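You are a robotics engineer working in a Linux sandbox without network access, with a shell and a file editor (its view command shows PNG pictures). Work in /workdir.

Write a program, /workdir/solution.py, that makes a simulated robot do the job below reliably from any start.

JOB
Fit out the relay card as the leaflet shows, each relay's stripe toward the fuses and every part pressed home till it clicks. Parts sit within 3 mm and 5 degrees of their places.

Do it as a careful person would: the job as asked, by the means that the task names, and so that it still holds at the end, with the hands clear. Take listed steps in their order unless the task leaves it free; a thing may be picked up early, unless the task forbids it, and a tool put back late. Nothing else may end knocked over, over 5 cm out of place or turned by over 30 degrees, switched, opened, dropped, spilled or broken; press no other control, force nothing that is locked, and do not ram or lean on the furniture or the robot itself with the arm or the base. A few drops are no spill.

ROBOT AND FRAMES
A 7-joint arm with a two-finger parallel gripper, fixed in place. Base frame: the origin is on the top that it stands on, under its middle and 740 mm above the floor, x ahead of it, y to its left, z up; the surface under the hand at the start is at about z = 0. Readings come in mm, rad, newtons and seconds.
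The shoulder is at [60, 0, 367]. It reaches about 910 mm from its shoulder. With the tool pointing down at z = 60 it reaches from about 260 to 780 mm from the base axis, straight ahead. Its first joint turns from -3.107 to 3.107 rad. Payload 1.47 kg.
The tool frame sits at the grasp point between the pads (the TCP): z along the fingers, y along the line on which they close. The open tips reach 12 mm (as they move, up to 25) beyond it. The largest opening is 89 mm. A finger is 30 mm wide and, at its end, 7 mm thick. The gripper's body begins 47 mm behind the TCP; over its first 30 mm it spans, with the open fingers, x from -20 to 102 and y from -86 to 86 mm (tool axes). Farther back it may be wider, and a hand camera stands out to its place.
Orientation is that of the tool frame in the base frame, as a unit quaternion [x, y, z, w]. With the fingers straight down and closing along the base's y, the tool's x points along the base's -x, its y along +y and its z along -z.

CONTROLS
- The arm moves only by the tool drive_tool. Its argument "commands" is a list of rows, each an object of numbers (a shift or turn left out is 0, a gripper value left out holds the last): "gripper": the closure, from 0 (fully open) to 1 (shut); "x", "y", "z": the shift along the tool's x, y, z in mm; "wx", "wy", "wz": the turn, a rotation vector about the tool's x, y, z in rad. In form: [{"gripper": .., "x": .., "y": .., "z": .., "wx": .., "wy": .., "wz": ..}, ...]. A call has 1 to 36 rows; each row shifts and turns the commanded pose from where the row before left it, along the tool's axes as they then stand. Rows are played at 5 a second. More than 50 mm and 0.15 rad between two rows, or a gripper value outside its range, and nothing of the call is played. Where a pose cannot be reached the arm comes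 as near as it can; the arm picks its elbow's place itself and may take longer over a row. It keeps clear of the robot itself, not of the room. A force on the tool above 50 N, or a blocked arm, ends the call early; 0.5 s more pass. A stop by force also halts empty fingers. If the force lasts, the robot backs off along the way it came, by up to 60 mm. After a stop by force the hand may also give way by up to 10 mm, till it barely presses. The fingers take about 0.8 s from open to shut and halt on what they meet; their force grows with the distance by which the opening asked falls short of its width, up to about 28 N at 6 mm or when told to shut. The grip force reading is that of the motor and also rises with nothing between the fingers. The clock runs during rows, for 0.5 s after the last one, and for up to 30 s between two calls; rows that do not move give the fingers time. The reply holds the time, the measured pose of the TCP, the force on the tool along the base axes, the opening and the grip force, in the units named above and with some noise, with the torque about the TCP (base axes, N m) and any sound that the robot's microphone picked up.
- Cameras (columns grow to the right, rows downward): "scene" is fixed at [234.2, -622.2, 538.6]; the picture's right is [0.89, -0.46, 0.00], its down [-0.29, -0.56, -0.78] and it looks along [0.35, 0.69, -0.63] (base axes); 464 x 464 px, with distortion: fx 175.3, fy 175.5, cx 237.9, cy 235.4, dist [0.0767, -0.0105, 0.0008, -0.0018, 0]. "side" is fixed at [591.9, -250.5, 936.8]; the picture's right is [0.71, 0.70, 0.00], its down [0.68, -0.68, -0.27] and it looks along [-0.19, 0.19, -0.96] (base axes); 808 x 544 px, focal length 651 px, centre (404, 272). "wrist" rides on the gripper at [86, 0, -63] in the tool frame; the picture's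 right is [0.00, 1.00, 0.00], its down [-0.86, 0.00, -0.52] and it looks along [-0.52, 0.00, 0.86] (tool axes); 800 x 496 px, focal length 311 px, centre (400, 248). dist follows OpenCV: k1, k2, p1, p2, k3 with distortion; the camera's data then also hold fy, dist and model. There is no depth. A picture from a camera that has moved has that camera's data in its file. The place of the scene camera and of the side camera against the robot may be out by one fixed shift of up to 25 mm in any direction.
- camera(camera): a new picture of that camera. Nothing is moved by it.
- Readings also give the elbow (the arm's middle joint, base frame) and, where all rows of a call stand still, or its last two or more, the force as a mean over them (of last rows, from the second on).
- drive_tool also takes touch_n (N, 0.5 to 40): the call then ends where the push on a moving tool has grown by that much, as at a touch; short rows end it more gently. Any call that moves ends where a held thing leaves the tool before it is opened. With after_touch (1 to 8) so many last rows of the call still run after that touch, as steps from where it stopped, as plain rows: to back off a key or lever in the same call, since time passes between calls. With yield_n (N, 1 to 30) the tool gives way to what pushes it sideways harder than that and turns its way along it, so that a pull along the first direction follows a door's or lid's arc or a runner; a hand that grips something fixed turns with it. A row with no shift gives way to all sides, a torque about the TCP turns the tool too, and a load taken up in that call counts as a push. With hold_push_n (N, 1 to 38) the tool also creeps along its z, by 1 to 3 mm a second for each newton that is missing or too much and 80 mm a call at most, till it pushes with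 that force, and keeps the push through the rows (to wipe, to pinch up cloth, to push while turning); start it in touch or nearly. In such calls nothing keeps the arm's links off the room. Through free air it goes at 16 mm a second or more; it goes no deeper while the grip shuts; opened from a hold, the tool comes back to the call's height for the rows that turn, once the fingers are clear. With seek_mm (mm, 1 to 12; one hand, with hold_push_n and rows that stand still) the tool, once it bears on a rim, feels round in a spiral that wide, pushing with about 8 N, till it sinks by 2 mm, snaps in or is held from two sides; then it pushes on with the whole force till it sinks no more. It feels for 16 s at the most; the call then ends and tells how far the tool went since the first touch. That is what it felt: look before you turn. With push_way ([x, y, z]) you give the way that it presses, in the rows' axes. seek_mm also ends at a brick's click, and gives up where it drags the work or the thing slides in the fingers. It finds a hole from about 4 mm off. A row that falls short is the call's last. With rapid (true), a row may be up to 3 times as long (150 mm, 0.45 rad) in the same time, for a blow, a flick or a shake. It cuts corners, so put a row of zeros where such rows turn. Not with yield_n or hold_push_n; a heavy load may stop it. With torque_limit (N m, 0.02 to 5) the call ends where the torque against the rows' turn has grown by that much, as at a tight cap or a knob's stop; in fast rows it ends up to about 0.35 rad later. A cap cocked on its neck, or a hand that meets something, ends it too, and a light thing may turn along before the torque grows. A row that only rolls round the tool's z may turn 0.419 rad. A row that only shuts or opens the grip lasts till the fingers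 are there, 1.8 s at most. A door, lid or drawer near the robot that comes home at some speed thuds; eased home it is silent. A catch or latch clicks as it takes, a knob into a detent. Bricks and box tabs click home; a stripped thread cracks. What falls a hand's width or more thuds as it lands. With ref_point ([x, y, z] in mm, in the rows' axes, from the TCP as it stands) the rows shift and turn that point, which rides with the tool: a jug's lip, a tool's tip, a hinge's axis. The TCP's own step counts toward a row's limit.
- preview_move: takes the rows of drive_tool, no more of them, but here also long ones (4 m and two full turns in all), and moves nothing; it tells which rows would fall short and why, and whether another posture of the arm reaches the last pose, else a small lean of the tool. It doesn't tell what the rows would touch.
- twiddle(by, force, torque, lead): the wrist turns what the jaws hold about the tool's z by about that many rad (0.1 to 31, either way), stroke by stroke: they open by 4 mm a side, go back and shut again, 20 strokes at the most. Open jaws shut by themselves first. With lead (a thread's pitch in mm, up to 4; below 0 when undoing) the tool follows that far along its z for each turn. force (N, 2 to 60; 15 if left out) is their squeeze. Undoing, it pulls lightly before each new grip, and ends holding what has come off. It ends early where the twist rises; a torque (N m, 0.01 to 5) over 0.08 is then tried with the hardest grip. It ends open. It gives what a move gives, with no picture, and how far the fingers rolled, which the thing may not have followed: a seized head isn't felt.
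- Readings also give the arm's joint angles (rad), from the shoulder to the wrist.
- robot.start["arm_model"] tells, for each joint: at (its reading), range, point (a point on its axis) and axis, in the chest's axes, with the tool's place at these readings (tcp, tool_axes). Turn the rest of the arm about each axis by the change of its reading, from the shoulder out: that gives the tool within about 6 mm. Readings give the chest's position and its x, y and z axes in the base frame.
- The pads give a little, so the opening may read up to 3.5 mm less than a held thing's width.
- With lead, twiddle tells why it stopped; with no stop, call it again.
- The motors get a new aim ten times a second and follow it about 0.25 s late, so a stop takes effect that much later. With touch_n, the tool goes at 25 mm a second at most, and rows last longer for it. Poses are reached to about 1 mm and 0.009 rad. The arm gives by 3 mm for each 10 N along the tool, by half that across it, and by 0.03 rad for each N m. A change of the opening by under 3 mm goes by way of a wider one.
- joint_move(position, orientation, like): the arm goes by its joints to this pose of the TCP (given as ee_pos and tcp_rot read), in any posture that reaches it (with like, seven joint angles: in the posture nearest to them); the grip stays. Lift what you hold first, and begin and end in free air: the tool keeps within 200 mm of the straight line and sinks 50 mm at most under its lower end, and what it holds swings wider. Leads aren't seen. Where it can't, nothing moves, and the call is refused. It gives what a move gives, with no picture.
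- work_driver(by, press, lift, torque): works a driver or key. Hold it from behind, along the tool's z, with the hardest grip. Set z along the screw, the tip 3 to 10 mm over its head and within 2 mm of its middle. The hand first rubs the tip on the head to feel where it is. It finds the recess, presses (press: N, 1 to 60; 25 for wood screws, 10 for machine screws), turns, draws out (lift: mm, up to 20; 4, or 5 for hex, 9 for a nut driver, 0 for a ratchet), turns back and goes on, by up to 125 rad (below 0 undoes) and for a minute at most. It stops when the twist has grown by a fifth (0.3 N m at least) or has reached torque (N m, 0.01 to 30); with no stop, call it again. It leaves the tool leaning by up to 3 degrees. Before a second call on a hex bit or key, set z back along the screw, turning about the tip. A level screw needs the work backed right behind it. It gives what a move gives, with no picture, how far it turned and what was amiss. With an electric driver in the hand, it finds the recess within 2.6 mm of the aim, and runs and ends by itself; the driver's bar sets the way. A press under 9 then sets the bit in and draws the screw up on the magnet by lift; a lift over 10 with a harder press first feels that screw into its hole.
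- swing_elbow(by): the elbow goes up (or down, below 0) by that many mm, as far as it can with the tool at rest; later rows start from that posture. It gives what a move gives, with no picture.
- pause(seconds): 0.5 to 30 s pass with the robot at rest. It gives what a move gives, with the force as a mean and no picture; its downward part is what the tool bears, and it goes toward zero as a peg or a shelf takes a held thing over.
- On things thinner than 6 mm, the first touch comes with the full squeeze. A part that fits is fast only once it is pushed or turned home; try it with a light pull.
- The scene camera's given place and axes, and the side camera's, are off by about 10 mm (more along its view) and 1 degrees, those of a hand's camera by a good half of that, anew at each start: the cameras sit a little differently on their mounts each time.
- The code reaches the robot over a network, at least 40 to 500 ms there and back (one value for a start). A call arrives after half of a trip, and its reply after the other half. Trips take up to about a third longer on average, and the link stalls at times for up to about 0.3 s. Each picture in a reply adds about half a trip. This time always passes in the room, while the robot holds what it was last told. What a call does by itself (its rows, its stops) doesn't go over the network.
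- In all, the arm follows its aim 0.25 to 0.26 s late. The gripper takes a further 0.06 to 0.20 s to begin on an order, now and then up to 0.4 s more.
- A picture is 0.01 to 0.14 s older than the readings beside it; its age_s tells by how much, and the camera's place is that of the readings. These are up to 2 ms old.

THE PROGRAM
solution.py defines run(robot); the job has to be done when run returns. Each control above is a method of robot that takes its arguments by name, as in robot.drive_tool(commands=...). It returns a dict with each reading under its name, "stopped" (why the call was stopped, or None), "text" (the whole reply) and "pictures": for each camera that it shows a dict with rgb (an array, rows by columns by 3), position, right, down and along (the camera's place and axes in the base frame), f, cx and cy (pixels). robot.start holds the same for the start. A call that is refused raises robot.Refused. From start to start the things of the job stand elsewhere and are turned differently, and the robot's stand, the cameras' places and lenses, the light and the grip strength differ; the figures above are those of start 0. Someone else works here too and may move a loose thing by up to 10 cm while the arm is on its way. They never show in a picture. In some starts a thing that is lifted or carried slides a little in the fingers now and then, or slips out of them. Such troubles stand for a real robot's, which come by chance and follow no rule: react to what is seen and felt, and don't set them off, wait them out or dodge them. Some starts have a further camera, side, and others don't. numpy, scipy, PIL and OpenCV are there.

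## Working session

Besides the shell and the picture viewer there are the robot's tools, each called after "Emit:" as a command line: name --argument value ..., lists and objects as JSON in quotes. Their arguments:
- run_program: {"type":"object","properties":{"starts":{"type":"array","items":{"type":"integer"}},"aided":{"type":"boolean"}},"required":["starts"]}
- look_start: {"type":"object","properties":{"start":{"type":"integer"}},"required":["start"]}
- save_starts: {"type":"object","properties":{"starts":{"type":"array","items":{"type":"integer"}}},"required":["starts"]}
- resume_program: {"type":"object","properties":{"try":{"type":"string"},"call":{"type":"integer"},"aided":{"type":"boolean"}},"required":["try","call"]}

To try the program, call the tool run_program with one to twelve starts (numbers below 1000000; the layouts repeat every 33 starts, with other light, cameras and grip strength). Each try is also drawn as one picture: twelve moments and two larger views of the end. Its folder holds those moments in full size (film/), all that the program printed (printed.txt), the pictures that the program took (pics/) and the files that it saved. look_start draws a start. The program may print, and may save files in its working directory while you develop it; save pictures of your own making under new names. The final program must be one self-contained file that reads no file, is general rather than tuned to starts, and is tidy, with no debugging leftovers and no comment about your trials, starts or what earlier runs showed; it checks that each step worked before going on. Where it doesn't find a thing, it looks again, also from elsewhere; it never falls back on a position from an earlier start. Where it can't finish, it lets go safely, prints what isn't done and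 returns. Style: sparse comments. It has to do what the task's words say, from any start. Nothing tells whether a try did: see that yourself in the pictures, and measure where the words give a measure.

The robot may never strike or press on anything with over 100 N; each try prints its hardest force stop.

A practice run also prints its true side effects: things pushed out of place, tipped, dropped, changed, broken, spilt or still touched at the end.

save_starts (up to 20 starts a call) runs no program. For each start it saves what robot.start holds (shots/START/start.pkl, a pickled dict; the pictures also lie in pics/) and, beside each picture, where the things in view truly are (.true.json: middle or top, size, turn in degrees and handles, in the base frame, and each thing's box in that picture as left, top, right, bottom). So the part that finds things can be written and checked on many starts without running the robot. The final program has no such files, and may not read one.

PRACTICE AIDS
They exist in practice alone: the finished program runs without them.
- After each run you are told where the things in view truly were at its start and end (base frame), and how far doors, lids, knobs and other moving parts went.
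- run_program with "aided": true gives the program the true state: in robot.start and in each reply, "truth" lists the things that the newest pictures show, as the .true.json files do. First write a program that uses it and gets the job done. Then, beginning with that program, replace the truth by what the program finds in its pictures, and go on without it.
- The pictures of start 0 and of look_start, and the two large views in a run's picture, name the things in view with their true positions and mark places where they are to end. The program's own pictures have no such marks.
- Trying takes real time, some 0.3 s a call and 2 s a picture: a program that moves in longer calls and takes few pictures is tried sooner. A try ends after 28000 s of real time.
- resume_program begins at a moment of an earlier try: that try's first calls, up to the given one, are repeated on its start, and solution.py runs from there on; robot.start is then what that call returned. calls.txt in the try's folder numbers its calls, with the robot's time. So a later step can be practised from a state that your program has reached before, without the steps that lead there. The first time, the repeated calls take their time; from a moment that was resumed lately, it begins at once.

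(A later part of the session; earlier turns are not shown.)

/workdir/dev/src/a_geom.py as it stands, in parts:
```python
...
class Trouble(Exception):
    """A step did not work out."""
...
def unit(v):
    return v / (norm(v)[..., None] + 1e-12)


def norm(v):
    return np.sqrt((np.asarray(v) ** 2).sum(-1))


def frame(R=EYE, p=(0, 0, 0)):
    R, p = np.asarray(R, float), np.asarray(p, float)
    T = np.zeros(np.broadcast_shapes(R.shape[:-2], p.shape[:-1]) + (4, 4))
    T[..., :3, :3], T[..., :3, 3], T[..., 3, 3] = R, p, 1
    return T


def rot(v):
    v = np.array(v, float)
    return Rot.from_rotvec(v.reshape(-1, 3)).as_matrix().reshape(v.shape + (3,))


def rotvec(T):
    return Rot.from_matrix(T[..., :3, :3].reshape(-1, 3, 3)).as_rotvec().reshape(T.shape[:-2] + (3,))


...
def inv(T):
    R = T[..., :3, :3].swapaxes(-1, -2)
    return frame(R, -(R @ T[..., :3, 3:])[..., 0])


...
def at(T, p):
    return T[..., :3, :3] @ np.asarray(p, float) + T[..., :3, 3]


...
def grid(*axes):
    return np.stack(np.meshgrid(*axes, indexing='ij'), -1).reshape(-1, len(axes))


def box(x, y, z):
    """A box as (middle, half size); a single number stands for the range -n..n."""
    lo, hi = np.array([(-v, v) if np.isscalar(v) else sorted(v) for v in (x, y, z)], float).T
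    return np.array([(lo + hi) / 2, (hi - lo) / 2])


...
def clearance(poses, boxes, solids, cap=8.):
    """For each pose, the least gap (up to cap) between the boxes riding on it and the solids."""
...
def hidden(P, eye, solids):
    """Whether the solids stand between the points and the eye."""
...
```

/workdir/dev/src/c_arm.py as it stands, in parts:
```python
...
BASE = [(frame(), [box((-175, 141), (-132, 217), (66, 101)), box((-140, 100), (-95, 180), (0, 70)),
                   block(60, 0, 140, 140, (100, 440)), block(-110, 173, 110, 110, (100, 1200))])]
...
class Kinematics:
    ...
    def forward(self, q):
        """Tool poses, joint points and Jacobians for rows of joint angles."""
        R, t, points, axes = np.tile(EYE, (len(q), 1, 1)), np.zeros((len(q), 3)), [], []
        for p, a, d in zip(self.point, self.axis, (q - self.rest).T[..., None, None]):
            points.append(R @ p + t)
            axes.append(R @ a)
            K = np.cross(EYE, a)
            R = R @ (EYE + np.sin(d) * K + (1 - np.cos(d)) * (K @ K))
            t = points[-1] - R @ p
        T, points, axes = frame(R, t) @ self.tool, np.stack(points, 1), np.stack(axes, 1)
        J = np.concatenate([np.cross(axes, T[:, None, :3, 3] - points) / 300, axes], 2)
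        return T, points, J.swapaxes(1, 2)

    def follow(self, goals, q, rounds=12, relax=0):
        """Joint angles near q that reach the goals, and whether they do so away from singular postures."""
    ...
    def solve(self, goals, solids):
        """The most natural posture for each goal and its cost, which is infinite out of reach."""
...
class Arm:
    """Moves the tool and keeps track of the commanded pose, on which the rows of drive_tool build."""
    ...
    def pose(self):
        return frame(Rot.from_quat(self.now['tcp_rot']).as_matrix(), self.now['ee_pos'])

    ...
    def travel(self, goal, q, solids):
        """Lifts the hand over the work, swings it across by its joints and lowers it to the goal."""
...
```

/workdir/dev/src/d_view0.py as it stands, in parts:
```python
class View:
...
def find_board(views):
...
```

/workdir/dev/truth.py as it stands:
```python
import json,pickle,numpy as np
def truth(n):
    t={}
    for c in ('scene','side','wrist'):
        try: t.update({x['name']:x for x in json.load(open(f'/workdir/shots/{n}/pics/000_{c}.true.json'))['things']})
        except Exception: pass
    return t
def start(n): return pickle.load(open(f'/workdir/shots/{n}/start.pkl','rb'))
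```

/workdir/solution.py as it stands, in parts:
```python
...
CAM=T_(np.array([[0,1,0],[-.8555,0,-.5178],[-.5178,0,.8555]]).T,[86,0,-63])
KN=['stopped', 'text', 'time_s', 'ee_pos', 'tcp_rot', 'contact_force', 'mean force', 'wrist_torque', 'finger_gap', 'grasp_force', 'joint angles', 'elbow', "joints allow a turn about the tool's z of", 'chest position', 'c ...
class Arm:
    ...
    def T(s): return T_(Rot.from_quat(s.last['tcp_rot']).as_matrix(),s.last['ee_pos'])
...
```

```bash
cd /workdir/dev; cat > src/x_collect.py <<'E'


import pickle, time
class Job:
    def __init__(self, robot):
        self.robot, self.arm = robot, Arm(robot)
        self.mount = inv(self.arm.pose) @ View(robot.start['pictures']['wrist']).pose
        self.log = []
        self.truth = {}
        self.slack = 80

    def solids(self):
        s = self.slack
        return BASE + [(self.card, [box(2000, 2000, (-50, 0)), box(2000, (410 - s, 900), (0, 2000)), box(2000, (150 - s, 900), (680, 2000)),
                                    box((-420, 420), (-230, 230), (0, 48))]),
                       (self.card @ frame(rot(-.53 * X), (0, 193 - s, 0)), [box(310 + s, (0, 200), (0, 315))])]

    def snap(self, tag):
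        r = self.robot.camera(camera='wrist')
        self.truth.update({t['name']: t for t in r.get('truth', [])})
        self.log.append(dict(tag=tag, picture=r['pictures']['wrist'], now={k: v for k, v in self.arm.now.items() if k != 'truth'}, truth=r.get('truth')))
        return View(r['pictures']['wrist'])

    def look(self, tag, target, span, earlier=(), lean=.5, roll=0):
        tilt, side, heading = grid([.15, .4, .6, .85], np.arange(12) * np.pi / 6, np.arange(8) * np.pi / 4 + .2).T
        along = -np.stack([np.sin(tilt) * np.cos(side), np.sin(tilt) * np.sin(side), np.cos(tilt)], 1)
        right = unit(np.cross(rot(heading[:, None] * Z)[:, :, 0], along))
        eyes = frame(np.stack([right, np.cross(along, right), along], -1), target - span * along)
        hands, solids = eyes @ inv(self.mount), self.solids()
        cost = 4 * (tilt - lean) ** 2 + 1.5 * (1 + hands[:, 2, 2])
        for v in earlier:
            cost += 3 * np.exp(-(norm(along - unit(target - v.pose[:3, 3])) / .6) ** 2)
            cost += roll * np.exp(-norm(rotvec(eyes @ inv(v.pose))) ** 2)
        ok = (hands[:, 2, 2] < -.4) & (clearance(hands, self.arm.boxes, solids, 20.) >= 20)
        ok &= ~hidden(target, eyes[:, :3, 3], BASE)
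        hands, cost = hands[ok], cost[ok]
        if not len(hands):
            raise Trouble('nowhere to look from')
        q, effort = self.arm.kin.solve(hands, solids)
        cost += effort + (.05 if roll else .3) * norm(q - self.arm.q)
        for i in np.argsort(cost)[:min(4, np.isfinite(cost).sum())]:
            try:
                self.arm.travel(hands[i], q[i], solids)
                e = inv(hands[i]) @ self.arm.pose
                print(tag, 'cost %.1f' % cost[i], 'err', e[:3, 3].round(1), 'dq', np.abs(q[i] - self.arm.q).max().round(2), 't', self.arm.now['time_s'])
                return self.snap(tag)
            except Trouble as why:
                print('TROUBLE', why)
        raise Trouble('nowhere to look from')

    def looks(self, tag, target, span, n, **k):
        views = []
        for _ in range(n):
            views.append(self.look(tag, target, span, views, **k))
        return views


def run(robot):
    j = Job(robot);t0=time.time()
    try:
        _, j.card = find_board([View(robot.start['pictures']['scene'])])
        v = j.look('over', at(j.card, (0, 0, 20)), 440, lean=.15)
        s, j.card = find_board([v]);print('board', s, j.card[:3, 3]);j.slack = 15
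        j.looks('card', at(j.card, (0, 0, 30)), 230, 5, roll=3)
        for x in (-260, 0, 260):
            j.looks('survey', at(j.card, (x, 0, 15)), 370, 2, lean=.25)
        for name in ('orange relay', 'blue relay', 'white relay', 'red fuse', 'yellow fuse', 'green fuse', 'short terminal block', 'long terminal block'):
            try:
                j.looks(name, np.array(j.truth[name]['centre']), 185, 3)
            except (Trouble, KeyError) as why:
                print('FAILED', name, why)
    finally:
        for l in j.log: l['picture']['rgb'] = cv2.imencode('.png', l['picture']['rgb'])[1]
        pickle.dump(dict(log=j.log, start=robot.start), open('log.pkl', 'wb'))
        print('\n' * 30, 'done', len(j.log), time.time() - t0)
E
cat src/a_geom.py src/c_arm.py src/d_view0.py src/x_collect.py > ../solution.py
cat > fake.py <<'E'
# kinematic stand-in for dry runs
import sys,time
exec(open('/workdir/solution.py').read())
from truth import *
class Fake:
    class Refused(Exception): pass
    def __init__(s,n):
        s.start=start(n);s.t=truth(n);s.now=dict(s.start);s.kin=Kinematics(s.start);s.T=frame(Rot.from_quat(s.now['tcp_rot']).as_matrix(),s.now['ee_pos']);s.q=np.array(s.now['joint angles'])
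    def rep(s):
        s.now=dict(s.now,ee_pos=s.T[:3,3],tcp_rot=Rot.from_matrix(s.T[:3,:3]).as_quat());s.now['joint angles']=s.q;return s.now
    def drive_tool(s,commands,**k):
        for r in commands:
            g=lambda k:r.get(k,0)
            s.T=s.T@frame(rot([g('wx'),g('wy'),g('wz')]),[g('x'),g('y'),g('z')]);s.q=s.kin.follow(s.T[None],s.q[None])[0][0]
        return s.rep()
    def joint_move(s,position,orientation,like):
        s.T=frame(Rot.from_quat(orientation).as_matrix(),position);s.q=np.array(like);print('  jm',s.q.round(2));return s.rep()
    def camera(s,camera): return dict(pictures=dict(wrist=dict(s.start['pictures']['scene'],position=at(s.T,[86,0,-63])) if hasattr(s,'f') else dict(s.start['pictures']['scene'])),truth=list(s.t.values()),f=setattr(s,'f',1))
t=time.time();run(Fake(int(sys.argv[1])));print(time.time()-t)
E
OMP_NUM_THREADS=1 python fake.py 4 | grep -v '^$' | tail -90; rm -f log.pkl
```

```text
  jm [-0.64 -0.14  0.01  2.13 -0.18  1.2   2.38]
over cost 0.4 err [0. 0. 0.] dq 0.0 t 0.0
board 0.64654964 [ 474. -288.    0.]
  jm [-0.71  0.4   0.01  2.02  0.07  0.77  1.4 ]
card cost 0.1 err [0. 0. 0.] dq 0.0 t 0.0
  jm [-0.5   0.33 -0.01  2.15 -0.09  0.63 -1.42]
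card cost 0.3 err [0. 0. 0.] dq 0.0 t 0.0
  jm [-0.57  0.82  0.01  1.34 -0.07  1.29  0.06]
card cost 1.2 err [0. 0. 0.] dq 0.0 t 0.0
  jm [-0.56  0.48 -0.01  1.97  0.26  0.7   1.33]
  jm [-0.55  0.13 -0.02  2.61  0.59  0.11  2.6 ]
card cost 1.7 err [0. 0. 0.] dq 0.0 t 0.0
  jm [-0.9   0.49 -0.    1.95  0.47  0.96  1.76]
card cost 3.4 err [0. 0. 0.] dq 0.0 t 0.0
  jm [-0.4   0.64 -0.01  1.34 -0.25  1.03  1.88]
survey cost 0.6 err [0. 0. 0.] dq 0.0 t 0.0
  jm [-0.25  0.64 -0.01  1.44 -0.21  0.69 -0.37]
survey cost 1.6 err [0. 0. 0.] dq 0.0 t 0.0
  jm [-0.58  0.28 -0.01  1.86 -0.03  0.86  0.01]
survey cost 0.4 err [0. 0. 0.] dq 0.0 t 0.0
  jm [-0.86 -0.16 -0.    2.52  0.14  0.49  1.18]
survey cost 1.5 err [0. 0. 0.] dq 0.0 t 0.0
  jm [-1.17 -0.33  0.    2.53 -0.17  0.89  1.09]
survey cost 0.3 err [0. 0. 0.] dq 0.0 t 0.0
  jm [-0.59 -0.22 -0.    2.52 -0.49  0.84  0.32]
survey cost 1.5 err [0. 0. 0.] dq 0.0 t 0.0
  jm [-0.35  0.77 -0.    1.57 -0.09  0.67  0.3 ]
orange relay cost 0.5 err [0. 0. 0.] dq 0.0 t 0.0
  jm [-0.35  0.62 -0.02  1.87 -0.19  0.37  1.97]
orange relay cost 1.2 err [-0. -0. -0.] dq 0.0 t 0.0
  jm [-0.32  0.61 -0.04  1.91 -0.11  0.3   0.33]
  jm [-0.29  0.6  -0.06  1.95 -0.02  0.23 -1.31]
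orange relay cost 1.8 err [-0.  0. -0.] dq 0.0 t 0.0
  jm [-0.6   1.12  0.01  1.05 -0.49  0.57  1.17]
blue relay cost 1.7 err [ 0. -0.  0.] dq 0.0 t 0.0
  jm [-0.55  1.26 -0.01  0.72 -0.44  0.88  1.9 ]
blue relay cost 3.7 err [-0. -0. -0.] dq 0.0 t 0.0
  jm [-0.5   1.17  0.    0.98 -0.86  0.72  1.44]
blue relay cost 5.7 err [0. 0. 0.] dq 0.0 t 0.0
  jm [-0.72  0.74  0.    1.59 -0.2   0.83  1.58]
white relay cost 0.4 err [0. 0. 0.] dq 0.0 t 0.0
  jm [-0.6   0.69 -0.01  1.68 -0.52  0.78  0.34]
white relay cost 1.1 err [-0.  0. -0.] dq 0.0 t 0.0
  jm [-0.66  0.75 -0.04  1.56 -0.14  0.89 -2.37]
white relay cost 1.8 err [-0. -0. -0.] dq 0.0 t 0.0
  jm [-0.54  0.76 -0.04  1.54 -0.13  0.91 -2.27]
red fuse cost 0.2 err [-0. -0. -0.] dq 0.0 t 0.0
  jm [-0.78  0.77  0.    1.51  0.36  0.94 -0.42]
red fuse cost 0.9 err [-0. -0. -0.] dq 0.0 t 0.0
  jm [-0.71  0.51  0.04  2.08 -0.03  0.25  1.51]
red fuse cost 1.5 err [-0. -0. -0.] dq 0.0 t 0.0
  jm [-1.    0.25  0.    2.47 -0.03  0.28  1.97]
yellow fuse cost 0.3 err [-0. -0. -0.] dq 0.0 t 0.0
  jm [-0.88  0.44 -0.01  2.07 -0.25  0.77  0.68]
yellow fuse cost 0.8 err [-0. -0. -0.] dq 0.0 t 0.0
  jm [-0.94  0.31 -0.01  2.36 -0.09  0.42 -1.85]
yellow fuse cost 1.3 err [-0.  0. -0.] dq 0.0 t 0.0
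  jm [-1.03  0.03  0.02  2.66  0.06  0.96 -2.79]
green fuse cost 2.9 err [ 0. -0.  0.] dq 0.0 t 0.0
  jm [-1.03  0.03  0.02  2.66  0.06  0.96 -2.79]
green fuse cost 5.5 err [ 0. -0.  0.] dq 0.0 t 0.0
  jm [-1.01  0.18 -0.08  2.54 -1.44  0.12 -1.79]
  jm [-0.98  0.33 -0.19  2.42 -2.94 -0.71 -0.78]
green fuse cost 7.0 err [-0.  0. -0.] dq 0.0 t 0.0
  jm [-0.97  0.34 -0.09  2.36 -1.65 -0.19 -0.8 ]
  jm [-0.96  0.36  0.02  2.29 -0.36  0.33 -0.81]
short terminal block cost 1.0 err [-0.  0. -0.] dq 0.0 t 0.0
  jm [-0.99  0.38 -0.01  2.27  0.08  0.32  0.31]
short terminal block cost 0.9 err [-0. -0. -0.] dq 0.0 t 0.0
  jm [-1.    0.36  0.    2.29 -0.03  0.35  1.96]
short terminal block cost 1.5 err [-0. -0. -0.] dq 0.0 t 0.0
  jm [-0.49  0.54 -0.    2.03 -0.14  0.28  1.8 ]
long terminal block cost 0.4 err [-0. -0. -0.] dq 0.0 t 0.0
  jm [-0.47  0.86  0.    1.37 -0.04  0.97  0.14]
long terminal block cost 0.8 err [-0. -0. -0.] dq 0.0 t 0.0
  jm [-0.43  0.74 -0.01  1.61 -0.07  0.76 -1.37]
long terminal block cost 1.2 err [-0.  0. -0.] dq 0.0 t 0.0
 done 36 38.67066311836243
38.70166087150574
```

Emit:
run_program --starts '[36,37,52]' --aided true

```text
start 36: the program ran to its end; ended at 236 s after 139 calls; force stops 0; side effects: none; picture: runs/011_start36/film.png
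truly, at the start (base frame, mm): orange relay middle [420.0, -98.0, 14.0], turned -155.0 degrees; blue relay middle [388.0, -3.0, 27.0], turned 12.0 degrees; white relay middle [311.0, -448.0, 27.0], turned 157.0 degrees; red fuse middle [93.0, -457.0, 5.0], turned 128.0 degrees; yellow fuse middle [327.0, -590.0, 14.0], turned 106.0 degrees; green fuse middle [147.0, -485.0, 14.0], turned 42.0 degrees; short terminal block middle [273.0, -687.0, 13.0], turned -10.0 degrees; long terminal block middle [231.0, -414.0, 22.0], turned -88.0 degrees; relay card middle [225.0, -280.0, 25.0], turned -90.0 degrees; relay kit board middle [260.0, -280.0, 12.0], turned -90.0 degrees
truly, at the end (base frame, mm): orange relay middle [420.0, -98.0, 14.0], turned -155.0 degrees; blue relay middle [388.0, -3.0, 27.0], turned 12.0 degrees; white relay middle [311.0, -448.0, 27.0], turned 157.0 degrees; red fuse middle [93.0, -457.0, 5.0], turned 128.0 degrees; yellow fuse middle [327.0, -590.0, 14.0], turned 106.0 degrees; green fuse middle [147.0, -485.0, 14.0], turned 42.0 degrees; short terminal block middle [273.0, -687.0, 13.0], turned -10.0 degrees; long terminal block middle [231.0, -414.0, 22.0], turned -88.0 degrees; relay card middle [225.0, -280.0, 25.0], turned -90.0 degrees; relay kit board middle [260.0, -280.0, 12.0], turned -90.0 degrees; relay card leaflet middle [530.0, -323.0, 133.0], turned -90.0 degrees
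over cost 0.5 err [ 0.2  0.2 -0. ] dq 0.02 t 4.6
board 0.85543525 [ 222. -276.    0.]
card cost 0.1 err [-0.3  0.2 -0.3] dq 0.09 t 10.0
card cost 0.3 err [-0.  -0.2  0.1] dq 0.01 t 17.4
card cost 2.1 err [ 0.4 -0.3 -0.1] dq 0.1 t 22.7
card cost 2.3 err [-0.2 -0.1  0. ] dq 0.05 t 29.1
card cost 4.2 err [-0.2  0.1  0.8] dq 0.06 t 37.2
survey cost 1.6 err [ 0.3 -0.3 -0.2] dq 0.03 t 45.8
survey cost 2.2 err [ 0.1 -0.3  0.5] dq 0.03 t 50.5
survey cost 0.4 err [ 0.1 -0.1  0.3] dq 0.03 t 55.1
survey cost 1.6 err [-0.1  0.1 -0.1] dq 0.09 t 60.7
survey cost 0.5 err [-0.  -0.1 -0.1] dq 0.02 t 66.1
survey cost 1.4 err [0.4 0.3 0.3] dq 0.12 t 72.0
orange relay cost 1.2 err [-0.8 -0.8  1.3] dq 0.02 t 77.4
orange relay cost 3.5 err [ 0.7 -0.1  0.2] dq 0.03 t 81.9
orange relay cost 4.5 err [ 0.4  0.2 -0.4] dq 0.06 t 91.9
blue relay cost 1.3 err [ 0.6 -0.4  0.8] dq 0.05 t 98.7
blue relay cost 2.0 err [-0.2 -0.9 -0. ] dq 0.01 t 106.4
blue relay cost 3.0 err [-0.5  1.3  0.2] dq 0.2 t 113.8
white relay cost 0.6 err [ 0.1 -0.2 -0.3] dq 0.02 t 122.1
white relay cost 1.0 err [-0.3  0.5 -0.2] dq 0.01 t 127.2
white relay cost 1.8 err [ 1.  -0.2 -0.2] dq 0.04 t 134.9
red fuse cost 0.3 err [1.4 0.  0. ] dq 0.06 t 140.0
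red fuse cost 0.9 err [-0.5  0.6  1.4] dq 0.02 t 146.5
red fuse cost 1.5 err [-1.  -0.7 -1. ] dq 0.01 t 153.4
yellow fuse cost 0.5 err [-0.6  0.4 -1.1] dq 0.01 t 159.6
yellow fuse cost 0.9 err [-0.3  0.5 -1. ] dq 0.01 t 166.3
yellow fuse cost 1.3 err [ 0.1 -0.5 -0.3] dq 0.03 t 172.9
green fuse cost 0.2 err [1.1 0.1 0.4] dq 0.03 t 178.1
green fuse cost 1.0 err [-0.5 -0.5 -0.4] dq 0.01 t 185.2
green fuse cost 1.3 err [ 0.4 -0.2  0.3] dq 0.01 t 191.7
short terminal block cost 0.5 err [-0.4  0.  -1.1] dq 0.02 t 199.0
short terminal block cost 1.1 err [-0.8 -0.6 -0.5] dq 0.03 t 206.6
short terminal block cost 1.5 err [-1.2  1.8 -0.3] dq 0.04 t 213.1
long terminal block cost 0.4 err [ 0.1 -0.3  0.1] dq 0.05 t 219.4
long terminal block cost 0.9 err [-0.1  0.4 -0.2] dq 0.01 t 226.2
long terminal block cost 1.9 err [-0.4  0.5 -0.1] dq 0.06 t 235.8






























 done 36 283.3481192588806

start 37: the program ran to its end; ended at 229 s after 136 calls; force stops 0; side effects: none; picture: runs/011_start37/film.png
truly, at the start (base frame, mm): orange relay middle [670.0, -234.0, 27.0], turned -144.0 degrees; blue relay middle [713.0, -498.0, 14.0], turned 173.0 degrees; white relay middle [502.0, -422.0, 27.0], turned 30.0 degrees; red fuse middle [545.0, -365.0, 14.0], turned -101.0 degrees; yellow fuse middle [318.0, -385.0, 14.0], turned 151.0 degrees; green fuse middle [169.0, -151.0, 7.0], turned -79.0 degrees; short terminal block middle [343.0, -425.0, 22.0], turned 115.0 degrees; long terminal block middle [610.0, -286.0, 22.0], turned -11.0 degrees; relay card middle [470.0, -275.0, 25.0], turned -180.0 degrees; relay kit board middle [470.0, -310.0, 12.0], turned -180.0 degrees; relay card leaflet middle [462.0, -576.0, 133.0], turned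 180.0 degrees
truly, at the end (base frame, mm): orange relay middle [670.0, -234.0, 27.0], turned -144.0 degrees; blue relay middle [713.0, -498.0, 14.0], turned 173.0 degrees; white relay middle [502.0, -422.0, 27.0], turned 30.0 degrees; red fuse middle [545.0, -365.0, 14.0], turned -101.0 degrees; yellow fuse middle [318.0, -385.0, 14.0], turned 151.0 degrees; green fuse middle [169.0, -151.0, 7.0], turned -79.0 degrees; short terminal block middle [343.0, -425.0, 22.0], turned 115.0 degrees; long terminal block middle [610.0, -286.0, 22.0], turned -11.0 degrees; relay card middle [470.0, -275.0, 25.0], turned -180.0 degrees; relay kit board middle [470.0, -310.0, 12.0], turned -180.0 degrees; relay card leaflet middle [462.0, -576.0, 133.0], turned 180.0 degrees
over cost 0.4 err [-0.   0.2  0.2] dq 0.03 t 4.7
board 0.7877165 [ 480. -264.    0.]
card cost 0.1 err [ 0.5  0.1 -0.5] dq 0.01 t 10.1
card cost 0.5 err [ 0.  -0.1  0. ] dq 0.01 t 18.8
card cost 1.6 err [ 0.1  0.  -0.3] dq 0.02 t 24.1
card cost 2.3 err [-0.2  0.2 -0.1] dq 0.03 t 30.5
card cost 4.1 err [-0.9 -0.6 -0.7] dq 0.04 t 37.5
survey cost 0.8 err [ 0.1 -0.1  0.4] dq 0.01 t 44.5
survey cost 1.6 err [0.1 0.  0.1] dq 0.0 t 51.3
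survey cost 0.4 err [-0.4 -0.3  0.5] dq 0.03 t 57.7
survey cost 1.5 err [0.5 0.3 0.3] dq 0.04 t 64.5
survey cost 0.4 err [0.1 0.4 0.1] dq 0.01 t 69.3
survey cost 1.5 err [-0.2  0.1  0.3] dq 0.0 t 75.2
orange relay cost 0.5 err [ 0.4  0.  -0. ] dq 0.01 t 81.0
orange relay cost 1.2 err [-0.8 -0.1  1.1] dq 0.03 t 86.6
orange relay cost 1.9 err [ 0.8 -0.7  0.6] dq 0.03 t 96.2
blue relay cost 2.2 err [-0.4  0.1  1.7] dq 0.06 t 103.5
blue relay cost 4.3 err [ 0.6 -0.6 -0.4] dq 0.07 t 107.8
blue relay cost 7.3 err [ 0.7  1.5 -0.8] dq 0.03 t 112.4
white relay cost 0.4 err [0.2 0.6 0.1] dq 0.01 t 120.4
white relay cost 1.1 err [-0.7 -0.6 -0.3] dq 0.03 t 125.2
white relay cost 1.8 err [0.2 0.6 0.6] dq 0.01 t 132.5
red fuse cost 0.2 err [-1.1 -0.9  0.1] dq 0.04 t 137.0
red fuse cost 0.9 err [-0.9 -0.9 -0.3] dq 0.01 t 143.9
red fuse cost 1.6 err [0.4 0.5 1. ] dq 0.01 t 150.9
yellow fuse cost 0.3 err [-0.1 -1.2 -0.6] dq 0.02 t 156.1
yellow fuse cost 0.8 err [-0.  -1.5 -0.4] dq 0.01 t 162.2
yellow fuse cost 1.3 err [ 0.3 -0.6 -0.3] dq 0.01 t 169.5
green fuse cost 2.9 err [ 0.1 -1.3  0.9] dq 0.04 t 174.7
green fuse cost 5.5 err [-0.1 -0.3  0.4] dq 0.05 t 179.1
green fuse cost 7.1 err [-0.1  0.6 -0.3] dq 0.05 t 187.9
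short terminal block cost 1.0 err [ 0.4 -0.1  1.8] dq 0.01 t 196.2
short terminal block cost 1.0 err [0.8 0.6 1.1] dq 0.01 t 203.6
short terminal block cost 1.8 err [-0.6 -0.5 -0.6] dq 0.03 t 209.2
long terminal block cost 0.4 err [-0.1  0.4 -0. ] dq 0.02 t 214.6
long terminal block cost 1.0 err [-0.8 -0.2  0.4] dq 0.01 t 220.9
long terminal block cost 1.7 err [-0.5  0.2 -0. ] dq 0.01 t 228.0






























 done 36 277.66063499450684

start 52: the program ran to its end; ended at 204 s after 133 calls; force stops 0; side effects: none; picture: runs/011_start52/film.png
truly, at the start (base frame, mm): orange relay middle [144.0, 409.0, 27.0], turned 147.0 degrees; blue relay middle [262.0, 462.0, 17.0], turned 96.0 degrees; white relay middle [252.0, 377.0, 27.0], turned -22.0 degrees; red fuse middle [512.0, 278.0, 14.0], turned 147.0 degrees; yellow fuse middle [559.0, 297.0, 14.0], turned 119.0 degrees; green fuse middle [559.0, 412.0, 14.0], turned -4.0 degrees; short terminal block middle [622.0, 377.0, 22.0], turned -92.0 degrees; long terminal block middle [460.0, 383.0, 22.0], turned 78.0 degrees; relay card leaflet middle [384.0, 577.0, 133.0], turned 0.0 degrees
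truly, at the end (base frame, mm): orange relay middle [144.0, 409.0, 27.0], turned 147.0 degrees; blue relay middle [262.0, 462.0, 17.0], turned 96.0 degrees; white relay middle [252.0, 377.0, 27.0], turned -22.0 degrees; red fuse middle [512.0, 278.0, 14.0], turned 147.0 degrees; yellow fuse middle [559.0, 297.0, 14.0], turned 119.0 degrees; green fuse middle [559.0, 412.0, 14.0], turned -4.0 degrees; short terminal block middle [622.0, 377.0, 22.0], turned -92.0 degrees; long terminal block middle [460.0, 383.0, 22.0], turned 78.0 degrees; relay kit board middle [330.0, 310.0, 12.0], turned 0.0 degrees; relay card middle [330.0, 275.0, 25.0], turned 0.0 degrees; relay card leaflet middle [384.0, 577.0, 133.0], turned 0.0 degrees
over cost 0.6 err [-0.1 -0.3  0.1] dq 0.15 t 4.6
board 0.69264054 [324. 282.   0.]
card cost 0.1 err [-0.5  0.1 -0.2] dq 0.01 t 9.8
card cost 0.5 err [-0.4 -0.3 -0.3] dq 0.04 t 16.8
card cost 1.7 err [0.2 0.1 0.1] dq 0.04 t 21.9
card cost 2.2 err [-0.2  0.2 -0.1] dq 0.01 t 28.4
card cost 4.7 err [0.4 0.8 0.1] dq 0.08 t 37.6
survey cost 0.6 err [-0.1  0.2 -0.1] dq 0.13 t 42.8
survey cost 1.7 err [-0.1  0.2  0.1] dq 0.02 t 47.1
survey cost 0.4 err [0.1 0.3 0.3] dq 0.05 t 51.5
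survey cost 1.6 err [-0.3  0.1  0.2] dq 0.01 t 56.3
survey cost 0.5 err [ 0.   0.2 -0.2] dq 0.07 t 60.7
survey cost 1.8 err [-0.1  0.3  0.1] dq 0.0 t 66.2
orange relay cost 0.6 err [-0.2  0.6  0.6] dq 0.04 t 72.9
orange relay cost 0.8 err [ 0.1 -0.2 -0.7] dq 0.01 t 77.8
orange relay cost 1.6 err [ 0.  -0.  -0.1] dq 0.04 t 84.5
blue relay cost 0.6 err [-0.2 -1.2 -0.5] dq 0.07 t 88.9
blue relay cost 1.2 err [ 0.2 -0.  -0.5] dq 0.04 t 95.0
blue relay cost 2.1 err [1.2 0.3 0.7] dq 0.01 t 101.5
white relay cost 0.3 err [-0.1  0.2  0.2] dq 0.0 t 106.4
white relay cost 0.9 err [0.3 0.2 0.2] dq 0.04 t 110.6
white relay cost 1.6 err [ 0.2 -0.2 -0.7] dq 0.05 t 117.9
red fuse cost 0.3 err [-0.2 -0.2  1.1] dq 0.03 t 122.7
red fuse cost 0.8 err [-0.5 -0.3  0.2] dq 0.02 t 128.2
red fuse cost 1.3 err [0.3 0.  0. ] dq 0.01 t 135.4
yellow fuse cost 0.1 err [-0.4  0.1 -0.8] dq 0.01 t 139.7
yellow fuse cost 0.8 err [-0.1  0.1  0.7] dq 0.01 t 145.5
yellow fuse cost 1.3 err [ 0.3 -0.2  0.3] dq 0.03 t 152.5
green fuse cost 0.2 err [ 0.1 -0.6 -0.6] dq 0.03 t 157.1
green fuse cost 0.9 err [-0.2 -0.7  0.6] dq 0.01 t 162.5
green fuse cost 1.4 err [-0.6  0.4 -0.5] dq 0.01 t 169.5
short terminal block cost 0.1 err [-0.1  0.5  0.2] dq 0.0 t 173.7
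short terminal block cost 0.9 err [ 0.3 -0.2 -0.2] dq 0.02 t 180.3
short terminal block cost 1.3 err [-0.3 -0.1 -0.3] dq 0.03 t 186.2
long terminal block cost 0.3 err [ 0.2 -0.3  0. ] dq 0.03 t 190.8
long terminal block cost 1.0 err [-1.  0. -0.] dq 0.01 t 197.2
long terminal block cost 1.3 err [0.1 0.4 0.2] dq 0.03 t 203.3






























 done 36 259.03568387031555
```

```bash
cd /workdir/dev; cat > data.py <<'E'
import pickle,glob,cv2,numpy as np
def load(path):
    d=pickle.load(open(path+'/log.pkl','rb'))
    for l in d['log']: l['picture']['rgb']=cv2.imdecode(l['picture']['rgb'],1)
    return d
def runs(pat='01[1-3]'): return sorted(glob.glob(f'/workdir/runs/{pat}_start*'))
def tile(ims,n):
    ims=list(ims)+[ims[0]*0]*(-len(ims)%n)
    return np.vstack([np.hstack(ims[i:i+n]) for i in range(0,len(ims),n)])
E
python -c "
from data import *
ims=[]
for r in runs():
    L=load(r)['log']
    ims+=[cv2.resize(l['picture']['rgb'][178:318,330:470,::-1],None,fx=1.15,fy=1.15,interpolation=cv2.INTER_CUBIC) for l in L[12:]]
cv2.imwrite('a.jpg',tile(ims,12))
L=load(runs()[0])['log']
cv2.imwrite('b.jpg',tile([cv2.resize(l['picture']['rgb'][...,::-1],None,fx=.8,fy=.8,interpolation=cv2.INTER_AREA) for l in L[:12]],3))
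"
```

```text
(no output)
```

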